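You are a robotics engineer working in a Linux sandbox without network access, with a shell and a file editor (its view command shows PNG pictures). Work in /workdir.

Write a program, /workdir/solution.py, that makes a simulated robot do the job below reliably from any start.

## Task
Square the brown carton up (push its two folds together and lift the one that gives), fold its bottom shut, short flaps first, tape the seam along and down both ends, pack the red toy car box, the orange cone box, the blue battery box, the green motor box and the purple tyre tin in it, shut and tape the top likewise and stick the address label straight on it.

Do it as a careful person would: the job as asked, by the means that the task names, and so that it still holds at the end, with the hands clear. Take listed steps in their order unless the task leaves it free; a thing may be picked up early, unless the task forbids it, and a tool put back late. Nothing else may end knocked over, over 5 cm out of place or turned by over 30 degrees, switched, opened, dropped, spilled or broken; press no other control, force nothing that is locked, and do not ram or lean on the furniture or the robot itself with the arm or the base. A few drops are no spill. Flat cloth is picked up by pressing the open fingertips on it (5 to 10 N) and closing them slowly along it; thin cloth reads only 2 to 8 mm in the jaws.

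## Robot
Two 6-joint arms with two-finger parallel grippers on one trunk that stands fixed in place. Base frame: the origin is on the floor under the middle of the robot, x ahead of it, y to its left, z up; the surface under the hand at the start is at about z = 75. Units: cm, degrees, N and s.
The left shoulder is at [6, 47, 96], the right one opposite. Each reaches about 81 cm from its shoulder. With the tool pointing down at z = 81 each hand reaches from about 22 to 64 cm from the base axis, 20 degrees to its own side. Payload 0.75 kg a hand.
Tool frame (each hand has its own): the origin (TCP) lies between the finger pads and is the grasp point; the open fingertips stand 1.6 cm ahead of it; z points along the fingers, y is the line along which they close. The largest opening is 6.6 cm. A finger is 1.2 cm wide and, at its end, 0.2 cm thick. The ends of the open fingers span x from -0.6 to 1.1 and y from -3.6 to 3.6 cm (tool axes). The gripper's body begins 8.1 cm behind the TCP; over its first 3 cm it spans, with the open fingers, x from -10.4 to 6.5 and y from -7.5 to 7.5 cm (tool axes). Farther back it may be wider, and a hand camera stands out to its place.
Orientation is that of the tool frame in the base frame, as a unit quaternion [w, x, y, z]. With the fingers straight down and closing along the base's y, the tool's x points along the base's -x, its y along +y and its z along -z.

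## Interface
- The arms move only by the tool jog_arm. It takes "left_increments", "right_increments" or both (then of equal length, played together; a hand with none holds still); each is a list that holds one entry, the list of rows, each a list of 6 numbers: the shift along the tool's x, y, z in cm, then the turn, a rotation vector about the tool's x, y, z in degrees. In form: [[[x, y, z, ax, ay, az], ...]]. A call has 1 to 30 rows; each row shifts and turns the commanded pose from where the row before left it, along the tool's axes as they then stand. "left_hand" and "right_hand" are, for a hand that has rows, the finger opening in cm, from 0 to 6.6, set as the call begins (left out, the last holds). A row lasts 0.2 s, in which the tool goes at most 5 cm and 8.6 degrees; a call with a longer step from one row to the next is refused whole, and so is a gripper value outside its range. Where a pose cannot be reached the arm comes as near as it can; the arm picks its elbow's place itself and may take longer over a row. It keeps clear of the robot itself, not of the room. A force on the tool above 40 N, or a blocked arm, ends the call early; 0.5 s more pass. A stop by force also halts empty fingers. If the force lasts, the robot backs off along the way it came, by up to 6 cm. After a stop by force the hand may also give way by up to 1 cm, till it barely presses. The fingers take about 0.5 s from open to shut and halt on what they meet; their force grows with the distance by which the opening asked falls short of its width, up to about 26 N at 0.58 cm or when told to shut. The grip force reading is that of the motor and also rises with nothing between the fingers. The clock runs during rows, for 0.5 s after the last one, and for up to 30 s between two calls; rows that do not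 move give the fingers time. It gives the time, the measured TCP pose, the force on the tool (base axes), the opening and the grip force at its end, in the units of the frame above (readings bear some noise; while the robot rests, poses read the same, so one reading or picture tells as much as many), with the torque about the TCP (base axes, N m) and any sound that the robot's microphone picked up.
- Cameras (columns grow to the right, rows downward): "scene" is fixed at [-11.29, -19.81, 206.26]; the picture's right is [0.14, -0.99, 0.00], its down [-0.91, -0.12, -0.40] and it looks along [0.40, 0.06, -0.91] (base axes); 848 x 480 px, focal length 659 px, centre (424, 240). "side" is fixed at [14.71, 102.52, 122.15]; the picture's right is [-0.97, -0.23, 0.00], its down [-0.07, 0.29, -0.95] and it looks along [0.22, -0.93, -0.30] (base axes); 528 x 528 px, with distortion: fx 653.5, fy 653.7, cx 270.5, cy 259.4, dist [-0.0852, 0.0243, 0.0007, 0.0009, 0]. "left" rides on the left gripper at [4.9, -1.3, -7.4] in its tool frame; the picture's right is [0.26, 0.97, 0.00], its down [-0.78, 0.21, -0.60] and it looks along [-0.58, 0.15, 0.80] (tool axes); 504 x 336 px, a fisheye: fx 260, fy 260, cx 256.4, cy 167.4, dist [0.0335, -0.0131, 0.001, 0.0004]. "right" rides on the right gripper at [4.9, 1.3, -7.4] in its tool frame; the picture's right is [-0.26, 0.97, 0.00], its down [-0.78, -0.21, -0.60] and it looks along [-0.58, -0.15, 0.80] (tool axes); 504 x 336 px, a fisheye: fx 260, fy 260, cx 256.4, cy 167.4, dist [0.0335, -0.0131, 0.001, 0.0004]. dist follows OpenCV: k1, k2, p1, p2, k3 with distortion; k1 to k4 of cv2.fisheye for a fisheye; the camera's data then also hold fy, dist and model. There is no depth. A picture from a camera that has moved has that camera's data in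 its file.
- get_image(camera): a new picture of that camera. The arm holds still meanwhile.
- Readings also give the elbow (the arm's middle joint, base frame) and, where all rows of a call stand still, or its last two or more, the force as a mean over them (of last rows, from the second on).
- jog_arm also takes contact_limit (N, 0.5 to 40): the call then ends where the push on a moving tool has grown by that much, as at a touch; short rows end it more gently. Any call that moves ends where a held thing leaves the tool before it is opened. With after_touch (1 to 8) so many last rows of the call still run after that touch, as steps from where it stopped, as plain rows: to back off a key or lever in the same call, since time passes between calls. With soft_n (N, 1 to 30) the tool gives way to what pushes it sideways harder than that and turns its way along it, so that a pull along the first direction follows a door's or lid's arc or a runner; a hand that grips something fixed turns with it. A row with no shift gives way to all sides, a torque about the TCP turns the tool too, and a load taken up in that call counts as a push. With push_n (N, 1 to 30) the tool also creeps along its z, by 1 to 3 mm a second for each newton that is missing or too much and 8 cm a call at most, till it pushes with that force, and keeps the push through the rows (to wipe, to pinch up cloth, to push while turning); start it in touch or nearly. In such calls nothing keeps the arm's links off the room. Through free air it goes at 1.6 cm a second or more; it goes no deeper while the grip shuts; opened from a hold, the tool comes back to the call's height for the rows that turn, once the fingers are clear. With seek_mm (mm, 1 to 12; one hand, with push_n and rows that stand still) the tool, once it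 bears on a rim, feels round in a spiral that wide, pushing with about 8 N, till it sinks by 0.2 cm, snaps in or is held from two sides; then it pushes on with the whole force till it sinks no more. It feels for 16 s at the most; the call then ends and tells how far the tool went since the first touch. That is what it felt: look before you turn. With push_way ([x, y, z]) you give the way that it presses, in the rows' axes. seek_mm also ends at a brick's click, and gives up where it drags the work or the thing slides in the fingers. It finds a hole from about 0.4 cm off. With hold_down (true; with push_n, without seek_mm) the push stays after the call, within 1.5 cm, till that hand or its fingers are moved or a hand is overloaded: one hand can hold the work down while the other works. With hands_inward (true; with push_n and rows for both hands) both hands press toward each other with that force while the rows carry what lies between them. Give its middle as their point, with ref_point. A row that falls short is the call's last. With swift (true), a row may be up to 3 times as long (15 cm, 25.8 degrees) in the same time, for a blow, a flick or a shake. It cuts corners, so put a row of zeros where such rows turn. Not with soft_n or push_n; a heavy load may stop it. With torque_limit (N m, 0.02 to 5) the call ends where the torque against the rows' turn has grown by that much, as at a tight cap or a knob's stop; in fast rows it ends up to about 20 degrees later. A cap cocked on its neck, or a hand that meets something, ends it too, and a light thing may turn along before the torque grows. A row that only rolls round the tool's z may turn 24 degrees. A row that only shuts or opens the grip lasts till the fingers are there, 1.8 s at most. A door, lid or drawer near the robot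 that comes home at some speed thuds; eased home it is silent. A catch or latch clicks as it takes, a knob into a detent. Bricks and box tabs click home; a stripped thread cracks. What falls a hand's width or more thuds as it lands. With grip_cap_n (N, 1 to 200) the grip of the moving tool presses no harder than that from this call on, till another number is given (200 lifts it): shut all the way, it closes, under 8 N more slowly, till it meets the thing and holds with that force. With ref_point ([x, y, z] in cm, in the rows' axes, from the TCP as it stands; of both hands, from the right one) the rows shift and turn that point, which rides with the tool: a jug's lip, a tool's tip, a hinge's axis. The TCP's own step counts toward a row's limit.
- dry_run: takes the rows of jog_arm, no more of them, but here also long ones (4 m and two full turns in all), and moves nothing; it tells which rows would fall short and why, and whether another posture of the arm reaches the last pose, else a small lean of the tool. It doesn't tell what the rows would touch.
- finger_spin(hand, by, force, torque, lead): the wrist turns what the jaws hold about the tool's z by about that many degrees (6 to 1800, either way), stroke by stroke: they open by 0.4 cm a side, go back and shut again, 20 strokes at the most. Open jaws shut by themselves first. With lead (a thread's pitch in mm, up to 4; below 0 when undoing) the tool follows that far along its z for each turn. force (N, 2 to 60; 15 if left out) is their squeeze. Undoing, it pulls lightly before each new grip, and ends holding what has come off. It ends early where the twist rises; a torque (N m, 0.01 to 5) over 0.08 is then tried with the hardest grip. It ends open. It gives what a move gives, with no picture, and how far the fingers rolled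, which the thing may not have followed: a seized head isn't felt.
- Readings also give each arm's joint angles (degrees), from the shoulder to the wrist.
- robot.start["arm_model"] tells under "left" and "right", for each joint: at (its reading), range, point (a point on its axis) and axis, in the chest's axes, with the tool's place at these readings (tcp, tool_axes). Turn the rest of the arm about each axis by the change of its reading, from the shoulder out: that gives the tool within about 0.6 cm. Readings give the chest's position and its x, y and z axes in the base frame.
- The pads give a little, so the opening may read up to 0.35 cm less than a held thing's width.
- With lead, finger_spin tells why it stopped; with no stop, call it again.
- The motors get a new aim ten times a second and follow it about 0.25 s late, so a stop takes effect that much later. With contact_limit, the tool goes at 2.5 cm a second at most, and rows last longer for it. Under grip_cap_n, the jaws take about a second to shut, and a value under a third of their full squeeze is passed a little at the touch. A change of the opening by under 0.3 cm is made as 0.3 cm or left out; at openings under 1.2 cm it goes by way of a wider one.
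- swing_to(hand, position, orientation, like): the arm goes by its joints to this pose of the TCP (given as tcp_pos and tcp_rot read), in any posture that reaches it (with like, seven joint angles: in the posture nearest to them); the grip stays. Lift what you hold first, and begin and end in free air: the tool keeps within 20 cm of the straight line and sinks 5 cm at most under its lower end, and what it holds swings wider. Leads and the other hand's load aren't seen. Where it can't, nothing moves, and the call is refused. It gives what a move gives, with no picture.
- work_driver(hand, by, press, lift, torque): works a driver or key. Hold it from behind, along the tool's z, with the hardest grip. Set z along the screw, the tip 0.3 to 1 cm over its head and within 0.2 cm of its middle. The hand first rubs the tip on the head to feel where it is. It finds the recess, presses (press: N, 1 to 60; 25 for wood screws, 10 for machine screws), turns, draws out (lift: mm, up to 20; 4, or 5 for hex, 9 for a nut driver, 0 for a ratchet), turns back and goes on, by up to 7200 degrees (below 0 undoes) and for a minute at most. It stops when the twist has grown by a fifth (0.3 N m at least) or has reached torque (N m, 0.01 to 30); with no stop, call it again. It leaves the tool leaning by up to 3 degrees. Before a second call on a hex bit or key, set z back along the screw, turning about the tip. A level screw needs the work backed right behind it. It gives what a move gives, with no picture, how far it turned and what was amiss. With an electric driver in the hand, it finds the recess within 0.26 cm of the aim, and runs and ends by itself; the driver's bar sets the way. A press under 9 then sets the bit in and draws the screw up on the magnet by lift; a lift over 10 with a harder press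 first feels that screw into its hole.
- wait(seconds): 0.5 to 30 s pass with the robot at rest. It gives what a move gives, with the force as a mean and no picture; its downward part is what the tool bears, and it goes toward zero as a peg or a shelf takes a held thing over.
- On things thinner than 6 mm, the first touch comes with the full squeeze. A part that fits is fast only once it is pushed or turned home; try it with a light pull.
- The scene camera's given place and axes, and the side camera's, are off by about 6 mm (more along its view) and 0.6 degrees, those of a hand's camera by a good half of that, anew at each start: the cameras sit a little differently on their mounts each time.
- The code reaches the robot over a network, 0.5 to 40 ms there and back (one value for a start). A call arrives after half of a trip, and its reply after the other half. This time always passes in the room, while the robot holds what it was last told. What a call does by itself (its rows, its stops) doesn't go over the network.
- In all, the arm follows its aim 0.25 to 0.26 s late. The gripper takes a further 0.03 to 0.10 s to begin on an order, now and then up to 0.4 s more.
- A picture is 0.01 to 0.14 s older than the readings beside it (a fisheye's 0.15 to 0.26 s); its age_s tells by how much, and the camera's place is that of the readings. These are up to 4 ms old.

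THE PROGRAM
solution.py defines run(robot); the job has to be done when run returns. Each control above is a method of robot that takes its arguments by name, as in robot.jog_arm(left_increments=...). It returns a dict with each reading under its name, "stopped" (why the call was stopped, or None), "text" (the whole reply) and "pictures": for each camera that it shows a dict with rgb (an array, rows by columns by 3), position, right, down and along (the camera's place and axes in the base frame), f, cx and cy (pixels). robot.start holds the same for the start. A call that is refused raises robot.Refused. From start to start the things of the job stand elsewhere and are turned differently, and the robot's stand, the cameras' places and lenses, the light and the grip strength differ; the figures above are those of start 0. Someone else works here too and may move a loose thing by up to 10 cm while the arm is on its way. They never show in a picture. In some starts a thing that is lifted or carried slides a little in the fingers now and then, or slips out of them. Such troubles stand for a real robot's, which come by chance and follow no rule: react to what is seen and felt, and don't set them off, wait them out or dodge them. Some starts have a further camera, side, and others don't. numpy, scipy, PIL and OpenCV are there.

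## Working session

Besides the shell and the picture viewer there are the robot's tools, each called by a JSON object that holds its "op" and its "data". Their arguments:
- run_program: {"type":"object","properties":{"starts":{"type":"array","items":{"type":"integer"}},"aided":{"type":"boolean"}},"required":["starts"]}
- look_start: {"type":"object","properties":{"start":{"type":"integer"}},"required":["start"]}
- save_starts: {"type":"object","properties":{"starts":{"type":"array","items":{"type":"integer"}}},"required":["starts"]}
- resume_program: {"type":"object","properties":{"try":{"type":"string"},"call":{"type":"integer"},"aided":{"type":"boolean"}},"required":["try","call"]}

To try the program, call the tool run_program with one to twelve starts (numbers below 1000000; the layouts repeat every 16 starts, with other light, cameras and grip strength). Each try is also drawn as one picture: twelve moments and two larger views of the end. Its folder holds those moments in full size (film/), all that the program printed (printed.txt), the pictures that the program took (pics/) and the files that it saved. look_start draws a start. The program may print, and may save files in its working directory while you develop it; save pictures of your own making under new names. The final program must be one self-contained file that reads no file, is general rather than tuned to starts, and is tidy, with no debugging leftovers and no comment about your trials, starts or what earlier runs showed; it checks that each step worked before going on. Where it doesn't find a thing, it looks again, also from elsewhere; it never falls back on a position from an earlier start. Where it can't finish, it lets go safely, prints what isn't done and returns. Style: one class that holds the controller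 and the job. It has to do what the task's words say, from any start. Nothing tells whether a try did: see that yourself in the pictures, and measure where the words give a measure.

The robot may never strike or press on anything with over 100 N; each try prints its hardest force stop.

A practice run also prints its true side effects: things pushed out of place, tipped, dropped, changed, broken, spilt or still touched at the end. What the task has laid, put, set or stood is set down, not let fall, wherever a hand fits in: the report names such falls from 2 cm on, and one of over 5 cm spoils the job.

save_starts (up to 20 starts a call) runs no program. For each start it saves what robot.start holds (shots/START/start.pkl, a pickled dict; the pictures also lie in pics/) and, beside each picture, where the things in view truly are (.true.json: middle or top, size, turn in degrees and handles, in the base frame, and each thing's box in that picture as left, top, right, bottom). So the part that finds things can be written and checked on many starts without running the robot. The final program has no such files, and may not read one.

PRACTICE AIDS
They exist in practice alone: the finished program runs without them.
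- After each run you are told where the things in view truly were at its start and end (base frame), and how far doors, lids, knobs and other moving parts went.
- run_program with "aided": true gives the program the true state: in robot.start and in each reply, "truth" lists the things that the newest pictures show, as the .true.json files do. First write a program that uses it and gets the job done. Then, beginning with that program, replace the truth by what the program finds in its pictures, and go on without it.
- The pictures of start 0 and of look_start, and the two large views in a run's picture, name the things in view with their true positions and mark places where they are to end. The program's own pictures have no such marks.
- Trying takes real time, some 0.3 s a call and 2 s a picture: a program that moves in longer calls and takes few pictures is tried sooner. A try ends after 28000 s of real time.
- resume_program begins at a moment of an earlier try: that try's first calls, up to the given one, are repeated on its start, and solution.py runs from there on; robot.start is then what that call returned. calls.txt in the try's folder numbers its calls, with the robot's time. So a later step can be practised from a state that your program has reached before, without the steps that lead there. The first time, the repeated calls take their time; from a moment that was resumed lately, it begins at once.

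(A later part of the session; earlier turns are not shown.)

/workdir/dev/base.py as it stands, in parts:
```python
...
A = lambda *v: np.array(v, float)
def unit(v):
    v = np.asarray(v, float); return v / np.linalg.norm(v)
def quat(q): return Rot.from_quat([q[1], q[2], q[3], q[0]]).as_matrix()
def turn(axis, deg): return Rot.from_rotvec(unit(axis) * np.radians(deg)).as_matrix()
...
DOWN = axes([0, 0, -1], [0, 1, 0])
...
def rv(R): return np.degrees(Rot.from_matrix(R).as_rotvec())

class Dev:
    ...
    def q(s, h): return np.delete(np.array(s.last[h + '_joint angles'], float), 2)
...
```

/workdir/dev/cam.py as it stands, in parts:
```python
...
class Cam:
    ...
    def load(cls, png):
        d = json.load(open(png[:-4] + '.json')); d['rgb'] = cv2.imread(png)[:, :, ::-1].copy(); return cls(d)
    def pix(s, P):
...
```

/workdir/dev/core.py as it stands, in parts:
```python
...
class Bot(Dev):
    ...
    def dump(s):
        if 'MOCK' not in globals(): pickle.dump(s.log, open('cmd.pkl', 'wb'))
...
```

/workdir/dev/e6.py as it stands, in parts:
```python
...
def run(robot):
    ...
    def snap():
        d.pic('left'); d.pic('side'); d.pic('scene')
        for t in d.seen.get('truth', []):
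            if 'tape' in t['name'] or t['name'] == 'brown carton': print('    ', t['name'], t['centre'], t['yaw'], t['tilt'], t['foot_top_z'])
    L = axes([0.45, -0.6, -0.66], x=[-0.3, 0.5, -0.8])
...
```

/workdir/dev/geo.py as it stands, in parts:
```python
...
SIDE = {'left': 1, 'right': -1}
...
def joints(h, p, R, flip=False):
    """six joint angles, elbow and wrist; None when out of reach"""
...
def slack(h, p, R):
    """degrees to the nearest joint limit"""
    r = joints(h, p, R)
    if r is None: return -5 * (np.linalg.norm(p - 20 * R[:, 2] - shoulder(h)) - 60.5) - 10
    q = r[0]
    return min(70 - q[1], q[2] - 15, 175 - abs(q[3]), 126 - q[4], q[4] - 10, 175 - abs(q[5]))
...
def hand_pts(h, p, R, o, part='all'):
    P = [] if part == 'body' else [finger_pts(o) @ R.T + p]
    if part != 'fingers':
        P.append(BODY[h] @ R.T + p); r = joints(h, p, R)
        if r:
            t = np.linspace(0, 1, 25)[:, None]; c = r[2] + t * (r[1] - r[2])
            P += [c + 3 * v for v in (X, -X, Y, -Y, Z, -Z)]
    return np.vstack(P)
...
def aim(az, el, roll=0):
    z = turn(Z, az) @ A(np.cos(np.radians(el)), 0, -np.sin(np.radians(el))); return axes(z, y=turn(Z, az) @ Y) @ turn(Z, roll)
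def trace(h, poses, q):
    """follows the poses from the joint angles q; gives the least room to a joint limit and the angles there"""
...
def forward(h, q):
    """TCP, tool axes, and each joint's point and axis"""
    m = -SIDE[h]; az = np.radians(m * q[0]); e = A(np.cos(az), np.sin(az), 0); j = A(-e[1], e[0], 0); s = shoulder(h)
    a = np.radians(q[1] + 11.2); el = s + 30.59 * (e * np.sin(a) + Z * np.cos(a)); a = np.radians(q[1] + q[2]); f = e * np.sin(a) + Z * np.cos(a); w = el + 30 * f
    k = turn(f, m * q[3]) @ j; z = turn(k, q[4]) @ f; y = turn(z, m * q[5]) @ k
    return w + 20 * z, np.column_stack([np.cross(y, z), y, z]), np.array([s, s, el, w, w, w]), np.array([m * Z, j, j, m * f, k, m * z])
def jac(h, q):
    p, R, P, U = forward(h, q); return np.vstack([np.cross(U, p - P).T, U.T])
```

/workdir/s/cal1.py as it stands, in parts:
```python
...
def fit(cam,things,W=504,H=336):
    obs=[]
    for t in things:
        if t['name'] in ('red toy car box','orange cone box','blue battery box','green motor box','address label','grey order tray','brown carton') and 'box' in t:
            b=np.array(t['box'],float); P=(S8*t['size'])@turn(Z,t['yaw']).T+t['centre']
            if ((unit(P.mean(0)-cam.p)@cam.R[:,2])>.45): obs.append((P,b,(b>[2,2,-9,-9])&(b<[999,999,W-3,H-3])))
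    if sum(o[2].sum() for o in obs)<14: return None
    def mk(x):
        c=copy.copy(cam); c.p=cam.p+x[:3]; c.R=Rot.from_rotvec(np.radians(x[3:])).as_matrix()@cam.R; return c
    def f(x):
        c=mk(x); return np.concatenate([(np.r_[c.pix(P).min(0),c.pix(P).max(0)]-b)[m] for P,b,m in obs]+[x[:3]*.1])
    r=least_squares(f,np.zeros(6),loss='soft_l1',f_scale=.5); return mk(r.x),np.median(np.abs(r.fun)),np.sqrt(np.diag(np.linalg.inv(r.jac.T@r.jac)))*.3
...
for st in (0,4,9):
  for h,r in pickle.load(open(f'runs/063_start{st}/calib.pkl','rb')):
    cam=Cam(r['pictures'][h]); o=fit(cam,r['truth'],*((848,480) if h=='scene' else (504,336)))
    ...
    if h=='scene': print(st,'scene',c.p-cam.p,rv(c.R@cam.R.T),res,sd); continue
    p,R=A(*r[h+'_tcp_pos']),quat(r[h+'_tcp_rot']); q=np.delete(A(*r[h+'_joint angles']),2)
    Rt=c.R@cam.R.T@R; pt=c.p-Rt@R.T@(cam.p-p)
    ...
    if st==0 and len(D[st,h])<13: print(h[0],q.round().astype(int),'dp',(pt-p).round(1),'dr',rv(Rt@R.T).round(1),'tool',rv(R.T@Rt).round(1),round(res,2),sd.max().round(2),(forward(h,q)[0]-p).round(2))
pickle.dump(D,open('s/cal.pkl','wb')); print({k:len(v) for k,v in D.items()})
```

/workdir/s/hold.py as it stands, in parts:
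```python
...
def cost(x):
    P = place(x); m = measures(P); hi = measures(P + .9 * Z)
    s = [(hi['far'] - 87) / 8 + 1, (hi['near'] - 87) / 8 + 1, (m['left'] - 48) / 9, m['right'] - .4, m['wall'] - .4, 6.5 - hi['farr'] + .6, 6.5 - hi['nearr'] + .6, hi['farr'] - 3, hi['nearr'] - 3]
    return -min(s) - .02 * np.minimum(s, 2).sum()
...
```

View /workdir/v/a.png

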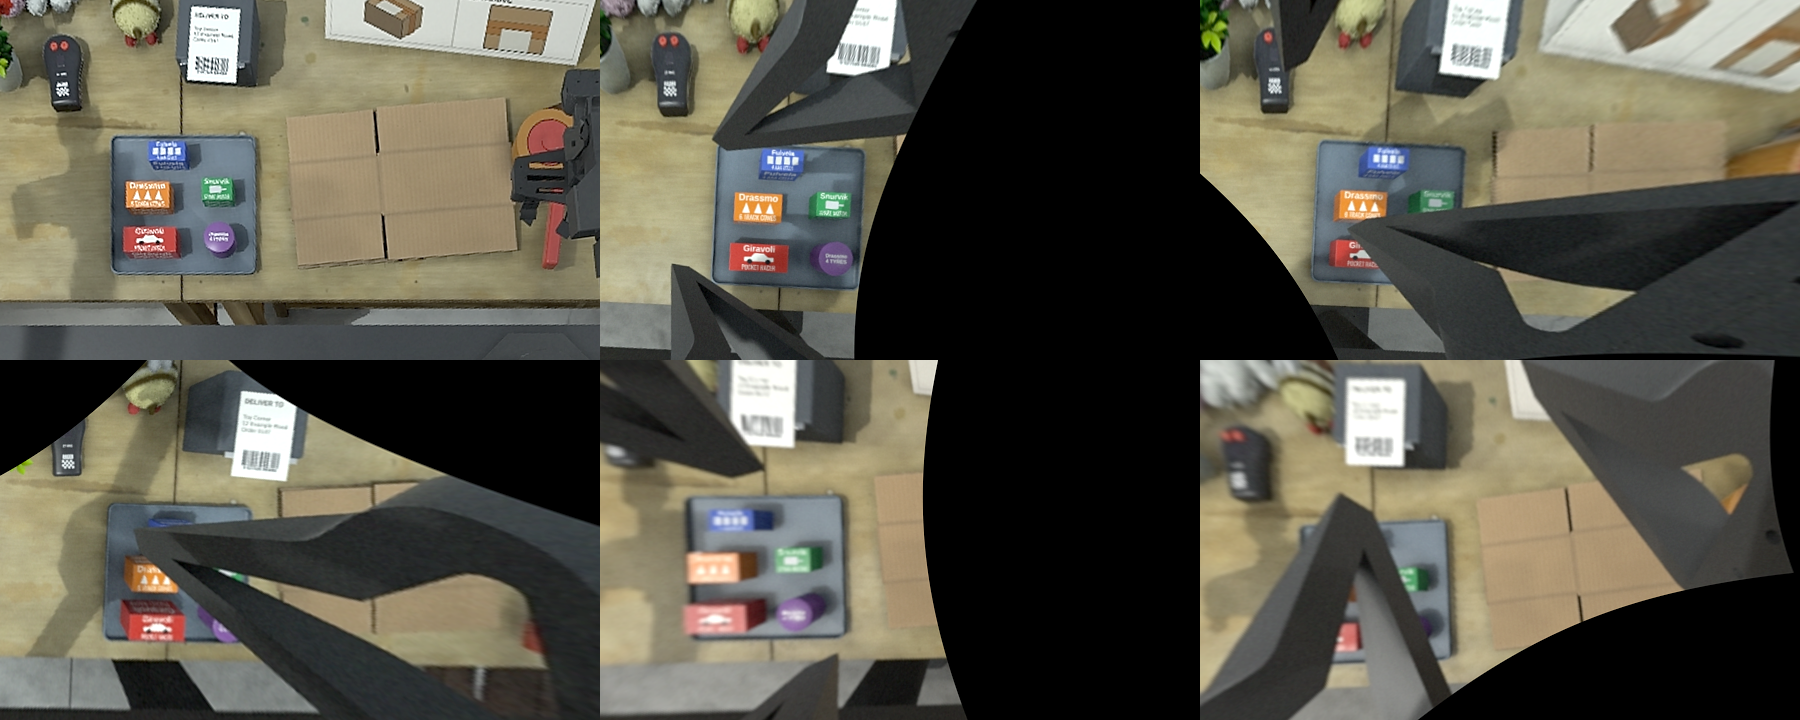

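```bash
cd /workdir; cat > s/cal2.py <<'E'
__name__='x'
src=open('/workdir/s/cal1.py').read(); exec(src[:src.index('D={}')]); import os,json
def patch(c,P,Kz,hs,k):
    i,j=np.meshgrid(np.arange(-hs[0],hs[0]+1e-6,1/k),np.arange(-hs[1],hs[1]+1e-6,1/k)); u=c.pix(P+i[...,None]*Kz[:,0]+j[...,None]*Kz[:,1]).astype('float32')
    return cv2.remap(c.rgb,u[...,0],u[...,1],cv2.INTER_LINEAR).astype('float32')
def moved(cam,x):
    c=copy.copy(cam); c.p=cam.p+x[:3]; c.R=Rot.from_rotvec(np.radians(x[3:])).as_matrix()@cam.R; return c
def register(cam,marks,k=6):
    x=np.zeros(6)
    for rad in (4,1.5,.8):
        c=moved(cam,x); obs=[]
        for P,Kz,hs,ref in marks:
            u=c.pix(P); dist=np.linalg.norm(P-c.p)
            if not(8<u[0]<496 and 8<u[1]<328) or dist>65: continue
            m=cv2.matchTemplate(patch(c,P,Kz,(hs[0]+rad,hs[1]+rad),k),cv2.GaussianBlur(ref,(0,0),max(.3,dist/260*k*.5)),cv2.TM_CCOEFF_NORMED)
            _,v,_,(a,b)=cv2.minMaxLoc(m)
            if v<.78 or min(a,b)<1 or a>m.shape[1]-2 or b>m.shape[0]-2: continue
            da=(m[b,a-1]-m[b,a+1])/(2*(m[b,a-1]-2*m[b,a]+m[b,a+1])); db=(m[b-1,a]-m[b+1,a])/(2*(m[b-1,a]-2*m[b,a]+m[b+1,a]))
            n=int(np.floor(2*rad*k+1e-6))
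            obs.append((P,c.pix(P+((a+da)/k-rad)*Kz[:,0]+((b+db)/k-rad)*Kz[:,1])))
        if len(obs)<6: return None
        P=np.array([o[0] for o in obs]); U=np.array([o[1] for o in obs])
        r=least_squares(lambda x:np.r_[(moved(cam,x).pix(P)-U).ravel(),x[:3]*.2],x,loss='cauchy',f_scale=2 if rad>2 else .7); x=r.x
    return moved(cam,x),np.median(np.abs(r.fun)),np.sqrt(np.diag(np.linalg.inv(r.jac.T@r.jac)))*.5,len(obs)
D={}
for st in (0,4,9):
  L=pickle.load(open(f'runs/063_start{st}/calib.pkl','rb'))
  fs=[f for f in sorted(glob.glob(f'runs/063_start{st}/pics/*.png'),key=lambda f:int(os.path.basename(f).split('_')[0])) if '/000_' not in f]
  sc=Cam.load(fs[0]); TT=json.load(open(f'shots/{st}/pics/000_scene.true.json'))['things']
  c,res,sd=fit(sc,TT,848,480); print(st,'scene',c.p-sc.p,rv(c.R@sc.R.T),res,sd); sc=c
  T={t['name']:t for _,r in L for t in r['truth']}; marks=[]
  def add(t,o,z,hs):
      Kz=turn(Z,t['yaw']); P=A(*t['centre'][:2],z)+Kz@A(*o,0); marks.append((P,Kz,hs,patch(sc,P,Kz,hs,6)))
  for n in ('red toy car box','orange cone box','blue battery box','green motor box'): t=T[n]; add(t,(0,0),t['foot_top_z'][1],np.round(np.array(t['size'][:2])/2*3-.5)/3)
  for o in (-3,3): add(T['address label'],(0,o),82.5,(3.5,2.5))
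  for a in (-1,1):
    for b in (-1,1): add(T['grey order tray'],(11.5*a,11*b),75.8,(2,2)); 
    for o,z in (((-11,12.7*a),75.5),((26,12.7*a),75.9),((4,12*a),76.1),((4,5*a),76.1)): add(T['brown carton'],o,z,(2,2))
  for (h,r),f in zip(L[1:],fs[1:]):
    cam=Cam.load(f); o=register(cam,marks)
    if not o or o[2].max()>.6: continue
    c,res,sd,n=o
    p,R=A(*r[h+'_tcp_pos']),quat(r[h+'_tcp_rot']); q=np.delete(A(*r[h+'_joint angles']),2)
    Rt=c.R@cam.R.T@R; pt=c.p-Rt@R.T@(cam.p-p)
    D.setdefault((st,h),[]).append(dict(q=q,p=p,R=R,pt=pt,Rt=Rt,way=r['way'],sd=sd,res=res))
    if st==0 and len(D[st,h])<11: print(h[0],q.round().astype(int),'dp',(pt-p).round(1),'dr',rv(Rt@R.T).round(1),'tool',rv(R.T@Rt).round(1),round(res,2),sd.max().round(2),n,(forward(h,q)[0]-p).round(2))
pickle.dump(D,open('s/cal.pkl','wb')); print({k:len(v) for k,v in D.items()})
E
python3 s/cal2.py
```

```text
0 scene [-1.69 -0.72  1.06] [ 0.4  -0.03 -0.12] 0.2761830474833573 [1.5  1.59 0.84 0.6  0.65 0.28]Traceback (most recent call last):
  File "/workdir/s/cal2.py", line 43, in <module>
    p,R=A(*r[h+'_tcp_pos']),quat(r[h+'_tcp_rot']); q=np.delete(A(*r[h+'_joint angles']),2)
           ~^^^^^^^^^^^^^^
KeyError: 'left_tcp_pos'
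```

```bash
cd /workdir; python3 - <<'E'
s=open('s/cal2.py').read()
s=s.replace("  for (h,r),f in zip(L[1:],fs[1:]):","  log=pickle.load(open(f'runs/063_start{st}/cmd.pkl','rb')); reads=[log[t]['read'] for t in sorted(log)][1:]; reads=reads[:26]+reads[27:53]\n  for (h,r),f,rd in zip(L[1:],fs[1:],reads):\n    r={**rd,**r}")
s=s.replace("(forward(h,q)[0]-p).round(2))","(forward(h,q)[0]-p).round(2),(R.T@(cam.p-p)).round(2))")
open('s/cal2.py','w').write(s)
E
python3 s/cal2.py
```

```text
0 scene [-1.69 -0.72  1.06] [ 0.4  -0.03 -0.12] 0.2761830474833573 [1.5  1.59 0.84 0.6  0.65 0.28]
l [ 43   0  97 -13  80 -17] dp [0.6 0.6 1.1] dr [0.2 2.2 2.4] tool [ 1.9  1.7 -2. ] 0.08 0.54 7 [-0.01  0.03 -0.05] [ 4.93 -1.4  -7.26]
l [ 19 -18 127   0  73 -46] dp [0.7 0.6 0.2] dr [-1.2  2.   2.3] tool [ 2.3 -0.2 -2.2] 0.18 0.55 7 [-0.01  0.02 -0.04] [ 4.97 -1.43 -7.23]
l [ 42  19  85  30  32 140] dp [0.3 0.5 0.2] dr [-0.8  3.3  1. ] tool [-1.4 -0.8 -3.1] 0.15 0.5 8 [ 0.04 -0.    0.04] [ 4.75 -1.18 -7.38]
l [ 71  24  65 -15  84  62] dp [0.5 0.8 0.4] dr [0.6 1.6 2.4] tool [-1.   1.8 -2.2] 0.13 0.46 9 [ 0.03 -0.   -0.01] [ 4.98 -1.29 -7.35]
l [ 49  13  81  -4  92 -41] dp [0.5 0.3 0.9] dr [0.9 1.8 2.4] tool [ 2.1  0.8 -2.1] 0.15 0.4 10 [0.03 0.   0.01] [ 4.85 -1.36 -7.32]
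l [ 20 -21 138  63  51  13] dp [0.7 0.7 0.9] dr [-1.4  3.6  0.8] tool [ 0.2  1.9 -3.5] 0.17 0.5 8 [-0.03 -0.04  0.01] [ 4.96 -1.16 -7.4 ]
l [ 65  31  34  -6 113  56] dp [0.5 0.7 0.6] dr [0.9 1.6 1.7] tool [-0.9  1.7 -1.5] 0.14 0.45 9 [ 0.03  0.04 -0.03] [ 4.99 -1.3  -7.34]
l [ 36 -16 134 102  42  45] dp [0.5 0.4 0.8] dr [-1.4  2.9  0.1] tool [-0.4  0.9 -3.1] 0.13 0.41 10 [-0.01 -0.02 -0.02] [ 4.8  -1.17 -7.36]
r [ 38   0 106  38  70  18] dp [ 0.2  0.4 -0.1] dr [-0.9  1.9  0.6] tool [0.7 2.  0.7] 0.15 0.5 9 [-0.05  0.01  0.  ] [ 4.96  1.37 -7.39]
r [ 34  28  51  14 100 -76] dp [ 0.  -0.4  0.1] dr [-1.8  2.3 -0.4] tool [-2.6  0.8  1.1] 0.13 0.53 8 [-0.03 -0.01  0.03] [ 4.85  1.37 -7.46]
r [  11   22   78   17   72 -161] dp [ 0.3 -0.5 -0.5] dr [-0.7  2.9 -0. ] tool [-1.3 -2.5  0.8] 0.22 0.32 8 [-0.03  0.07  0.01] [ 4.76  1.31 -7.47]
r [ -4  11 102  77  61  90] dp [ 1.3  0.6 -0. ] dr [0.6 1.9 2.1] tool [ 2.5 -1.1  1. ] 0.17 0.49 7 [-0.    0.05 -0.01] [ 4.82  1.21 -7.6 ]
r [ 35  24  70   4  84 -46] dp [-0.1 -0.1 -0.3] dr [-1.3  1.9 -0.9] tool [-1.6  1.6  1. ] 0.05 0.43 8 [ 0.04 -0.02  0.04] [ 4.91  1.37 -7.48]
r [ 21 -32 114  24  85 -46] dp [-0.7  0.1 -0.3] dr [-0.9  1.7 -0.1] tool [-1.   1.5  0.9] 0.16 0.43 10 [-0.04  0.01 -0.02] [ 4.96  1.42 -7.47]
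r [ 26 -24 124  15  65 -50] dp [-0.5  0.1 -0.4] dr [-0.7  1.8 -0.4] tool [-1.2  1.3  0.9] 0.2 0.45 10 [ 0.   -0.01 -0.03] [ 4.92  1.4  -7.35]
r [ 43 -22 122  14  58 -38] dp [-0.6  0.1 -0.5] dr [-1.2  1.4 -0.6] tool [-0.7  1.5  1. ] 0.16 0.43 9 [ 0.01 -0.02 -0.02] [ 4.8   1.42 -7.49]
r [ 46   9  74 -11  91 -43] dp [-0.1 -0.4 -0.4] dr [-1.3  1.3 -1.6] tool [-1.3  1.6  1.2] 0.12 0.56 9 [ 0.04 -0.04 -0.02] [ 4.88  1.34 -7.47]
r [ 70  34  53 -25  98  -6] dp [ 0.4 -0.5 -0.3] dr [-1.   0.5 -1.8] tool [-0.3  1.8  1.2] 0.1 0.57 9 [-0.01  0.02  0.03] [ 4.9   1.38 -7.53]
4 scene [ 1.46 -0.12  0.39] [-0.15  0.45 -0.38] 0.24852765564401125 [0.89 0.88 0.4  0.46 0.49 0.13]
9 scene [ 1.81 -2.34  0.91] [1.49 0.79 1.07] 0.23436682145677118 [1.16 0.99 0.43 0.53 0.6  0.28]
{(0, 'left'): 8, (0, 'right'): 15, (4, 'left'): 5, (4, 'right'): 8, (9, 'left'): 6, (9, 'right'): 14}
```

```bash
cd /workdir; sed -i 's/o\[2\].max()>.6/o[2].max()>1.0/' s/cal2.py; python3 s/cal2.py | tail -1; cat > s/cal3.py <<'E'
exec(open('dev/base.py').read()); exec(open('dev/geo.py').read())
from scipy.optimize import least_squares
D=pickle.load(open('s/cal.pkl','rb')); keys=list(D)
def grav(h,q):
    p,R,P,U=forward(h,q); g=np.zeros(6)
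    for c,m,k in (((P[1]+P[2])/2,.9,2),((P[2]+P[3])/2,.8,3),(p-10*R[:,2],.9,6)): g[:k]+=(np.cross(c-P[:k],-.0981*m*Z)*U[:k]).sum(1)
    return g
for k in keys:
    for o in D[k]: o['g']=grav(k[1],o['q']); o['f']=forward(k[1],o['q'])[:2]
def model(use,verbose=False):
    def f(x,raw=False):
        out=[]; G=x[:18].reshape(3,6)
        for i,k in enumerate(keys):
            y=x[18+12*i:30+12*i]
            for o in D[k]:
                dq=y[:6]*use[0]+use[2]*G[0]*o['g']+use[3]*G[1]*np.tanh(o['g']/.05)+use[4]*G[2]*o['way']
                p,R=forward(k[1],o['q']+dq)[:2]; p=p+use[1]*R@y[6:9]; R=R@Rot.from_rotvec(np.radians(y[9:]*use[1])).as_matrix()
                e=np.r_[(o['pt']-o['p'])-(p-o['f'][0]),rv((o['Rt']@o['R'].T)@(R@o['f'][1].T).T)]
                out.append(e if raw else e/(A(.25,.25,.25,.4,.4,.4)))
            if not raw: out+=[y[:6]/2,y[6:9]/.35,y[9:]/(.4 if use[1]==1 else 1)]
        return np.array(out) if raw else np.concatenate(out+[x[:18]/3])
    r=least_squares(f,np.zeros(18+12*len(keys)),loss='soft_l1'); e=f(r.x,True)
    print(use,'rms',np.sqrt((e**2).mean(0)).round(2),'med',np.median(np.abs(e),0).round(2))
    if verbose:
        print(r.x[:18].reshape(3,6)); 
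        for i,k in enumerate(keys): print(k,len(D[k]),r.x[18+12*i:30+12*i])
model((0,0,0,0,0)); model((1,0,0,0,0),1); model((1,1,0,0,0)); model((1,1,1,0,0),1); model((1,1,1,1,1),1)
E
python3 s/cal3.py
```

```text
{(0, 'left'): 10, (0, 'right'): 22, (4, 'left'): 6, (4, 'right'): 11, (9, 'left'): 9, (9, 'right'): 15}
(0, 0, 0, 0, 0) rms [0.67 0.51 0.68 1.87 2.27 1.56] med [0.43 0.36 0.38 1.23 1.78 1.39]
(1, 0, 0, 0, 0) rms [0.56 0.37 0.49 0.53 0.82 0.38] med [0.29 0.23 0.27 0.27 0.36 0.14]
[[0. 0. 0. 0. 0. 0.]
 [0. 0. 0. 0. 0. 0.]
 [0. 0. 0. 0. 0. 0.]]
(0, 'left') 10 [-1.21  0.2  -0.76  1.12  1.92  0.87  0.    0.    0.    0.    0.    0.  ]
(0, 'right') 22 [-0.2   1.05 -1.11 -0.21  2.26  0.89  0.    0.    0.    0.    0.    0.  ]
(4, 'left') 6 [ 0.6   0.51 -1.09 -2.52  0.85 -1.2   0.    0.    0.    0.    0.    0.  ]
(4, 'right') 11 [-0.41 -0.24  0.31  0.9   0.78 -0.33  0.    0.    0.    0.    0.    0.  ]
(9, 'left') 9 [-1.61  0.04 -0.76  2.99  1.94  0.14  0.    0.    0.    0.    0.    0.  ]
(9, 'right') 15 [-1.41 -0.24 -0.38  3.73 -0.1   0.39  0.    0.    0.    0.    0.    0.  ]
(1, 1, 0, 0, 0) rms [0.41 0.27 0.29 0.39 0.75 0.33] med [0.26 0.12 0.17 0.22 0.34 0.18]
(1, 1, 1, 0, 0) rms [0.41 0.28 0.28 0.4  0.75 0.33] med [0.24 0.12 0.16 0.2  0.35 0.17]
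[[ 0.   -0.02 -0.12 -0.06  0.14  0.  ]
 [ 0.    0.    0.   -0.    0.    0.  ]
 [ 0.   -0.   -0.   -0.   -0.    0.  ]]
(0, 'left') 10 [-1.28  1.1  -0.87  1.38  1.91  0.83  0.05  0.37 -0.6  -0.24 -0.17 -0.03]
(0, 'right') 22 [-0.23  1.24 -1.11 -0.42  2.52  0.9  -0.01  0.32  0.29 -0.2  -0.24  0.03]
(4, 'left') 6 [ 0.87  0.97 -0.24 -2.54  0.21 -1.09  0.07 -0.05 -0.79  0.14 -0.52  0.04]
(4, 'right') 11 [-0.69  0.28  0.33  1.04  0.71 -0.6  -0.06  0.48 -0.1   0.04  0.33 -0.02]
(9, 'left') 9 [-1.95  1.08 -0.22  2.59  1.33 -0.17  0.52 -0.13 -1.74 -0.15  0.32  0.01]
(9, 'right') 15 [-1.07 -0.58  0.74  3.46 -0.31  0.73 -0.14 -0.39  0.03 -0.33 -0.12  0.03]
(1, 1, 1, 1, 1) rms [0.41 0.27 0.28 0.39 0.73 0.34] med [0.24 0.12 0.16 0.22 0.35 0.15]
[[ 0.   -0.01  0.01 -0.01  0.24 -0.  ]
 [-0.    0.62 -0.73  0.01  0.    0.  ]
 [ 0.05  0.03  0.1   0.03  0.12  0.07]]
(0, 'left') 10 [-1.29  0.42 -0.68  1.32  1.96  0.83  0.05  0.36 -0.58 -0.2  -0.13 -0.03]
(0, 'right') 22 [-0.24  0.59 -0.93 -0.4   2.64  0.93 -0.01  0.3   0.31 -0.17 -0.24  0.03]
(4, 'left') 6 [ 0.87  0.31 -0.03 -2.54  0.25 -1.1   0.08 -0.06 -0.78  0.13 -0.53  0.04]
(4, 'right') 11 [-0.7  -0.4   0.56  1.08  0.76 -0.59 -0.05  0.42 -0.09  0.08  0.33 -0.02]
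(9, 'left') 9 [-1.94  0.42 -0.13  2.61  1.46 -0.17  0.49 -0.15 -1.65 -0.17  0.3   0.01]
(9, 'right') 15 [-1.1  -1.21  0.86  3.48 -0.23  0.73 -0.13 -0.37  0.06 -0.33 -0.15  0.03]
```

```bash
cd /workdir
cat > s/design.py <<'E'
import json,glob
exec(open('dev/base.py').read()); exec(open('dev/geo.py').read())
print([np.round(json.load(open(f'shots/{i}/pics/000_scene.json'))['position']).astype(int).tolist() for i in range(16)])
def view(h,G,az,el,roll,dist=32):
    R=aim(az,el,roll); w=R@unit([-.4,.1*SIDE[h],.91]); return G-dist*w-R@A(4.9,-1.3*SIDE[h],-7.4),R
Gs={'left':[A(36,15,76),A(52,10,76),A(40,0,76),A(42,15,76)],'right':[A(36,5,76),A(52,0,76),A(40,-10,76),A(42,5,76)]}
work={'left':[(A(40,-16,94),aim(-80,27,180)),(A(40,-4,100),aim(-75,15,180)),(A(35,-10,92),aim(-20,42,-90)),(A(40,20,78),aim(-90,70)),(A(40,5,76),aim(-60,66)),(A(55,12,82),aim(0,20,90))],
 'right':[(A(42,-12,92),DOWN@turn(Z,90)),(A(40,-20,100),aim(75,15,180)),(A(40,-42,78),DOWN),(A(55,-14,105),aim(88,-10,180)),(A(40,-15,80),aim(90,70)),(A(40,-25,80),aim(-90,70)),(A(30,0,78),aim(90,70))]}
for h in SIDE:
    cand=[]
    for az in range(-120,121,30):
      for el in (20,40,60,80):
        for roll in (0,60,-60,120,-120,180):
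            P=[view(h,G,az,el,roll) for G in Gs[h]]
            if min(slack(h,*p) for p in P)<10 or hand_pts(h,*P[0],6.6)[:,2].min()<88: continue
            p,R=P[3]; q=joints(h,p,R)[0]; J=jac(h,q)*np.pi/180
            # parameters: 6 offsets, 6 mount, 6 map; measured: camera position / rotation
            c=R@A(4.9,0,-7.4); sk=lambda v:np.cross(np.eye(3),v)
            M=np.zeros((6,18)); M[:3,:6]=J[:3]-sk(c)@J[3:]; M[3:,:6]=J[3:]*180/np.pi; M[:3,6:9]=R; M[3:,9:12]=R; M[:3,12:15]=np.eye(3); M[3:,15:]=np.eye(3); M[:3,15:]=-sk(p+c-Gs[h][3])*np.pi/180
            T=np.eye(6); T[:3,3:]=-sk(Gs[h][3]-p-c)*np.pi/180; M=(T@M)/A(.1,.1,.15,.35,.35,.2)[:,None]
            cand.append(((az,el,roll),M.T@M,q))
    E=[]
    for p,R in work[h]:
        J=jac(h,joints(h,p,R)[0])*np.pi/180; M=np.zeros((3,18)); M[:,:6]=J[:3]; M[:,12:15]=np.eye(3); M[:,15:]=-np.cross(np.eye(3),p-Gs[h][3])*np.pi/180; E.append(M)
    E=np.vstack(E); H0=np.diag(1/A(1.5,1,1,2.5,1.5,1,*[.35]*6,1,1,.3,.3,.3,.5)**2); cost=lambda H:np.sqrt(np.trace(E@np.linalg.solve(H,E.T))/len(E))
    for n in (4,6,8):
        S=[]
        for it in range(3*n):
            if len(S)==n: S.pop(0)
            H=H0+sum(c[1] for c in S); S.append(min((c for c in cand if c[0] not in [s[0] for s in S]),key=lambda c:cost(H+c[1])))
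        print(h,len(cand),n,round(cost(H0),2),round(cost(H0+sum(c[1] for c in S)),3),[(c[0],c[2].round().astype(int).tolist()) for c in sorted(S,key=lambda c:c[2][5])] if n==6 else '')
E
python3 s/design.py
```

```text
[[-11, -20, 206], [64, 0, 177], [36, -10, 182], [-12, -10, 205], [13, 7, 182], [50, -14, 183], [3, -1, 175], [12, 25, 173], [-13, -18, 207], [27, -20, 176], [24, -25, 182], [17, 1, 179], [28, -17, 176], [26, 8, 178], [7, -4, 210], [26, -42, 176]]
left 52 4 1.52 0.133 
left 52 6 1.52 0.109 [((0, 40, -120), [79, 15, 108, -59, 62, -129]), ((-60, 60, 0), [24, -14, 142, 34, 32, -62]), ((-120, 40, -120), [6, 26, 91, 44, 90, -5]), ((30, 40, 120), [82, 21, 104, -46, 82, 10]), ((-90, 40, 120), [2, 26, 96, 55, 69, 126]), ((0, 60, -60), [72, 17, 97, -33, 61, 147])]
left 52 8 1.52 0.097 
right 37 4 1.38 0.131 
right 37 6 1.38 0.114 [((0, 40, 120), [83, 57, 33, -50, 84, -154]), ((90, 60, -60), [32, 32, 76, 30, 59, -130]), ((-30, 60, -120), [74, 51, 33, -30, 102, -21]), ((60, 60, 0), [55, 9, 115, 6, 27, -10]), ((120, 40, 120), [28, 37, 71, 51, 80, 15]), ((90, 40, -120), [26, 34, 81, 58, 54, 145])]
right 37 8 1.38 0.102 
```

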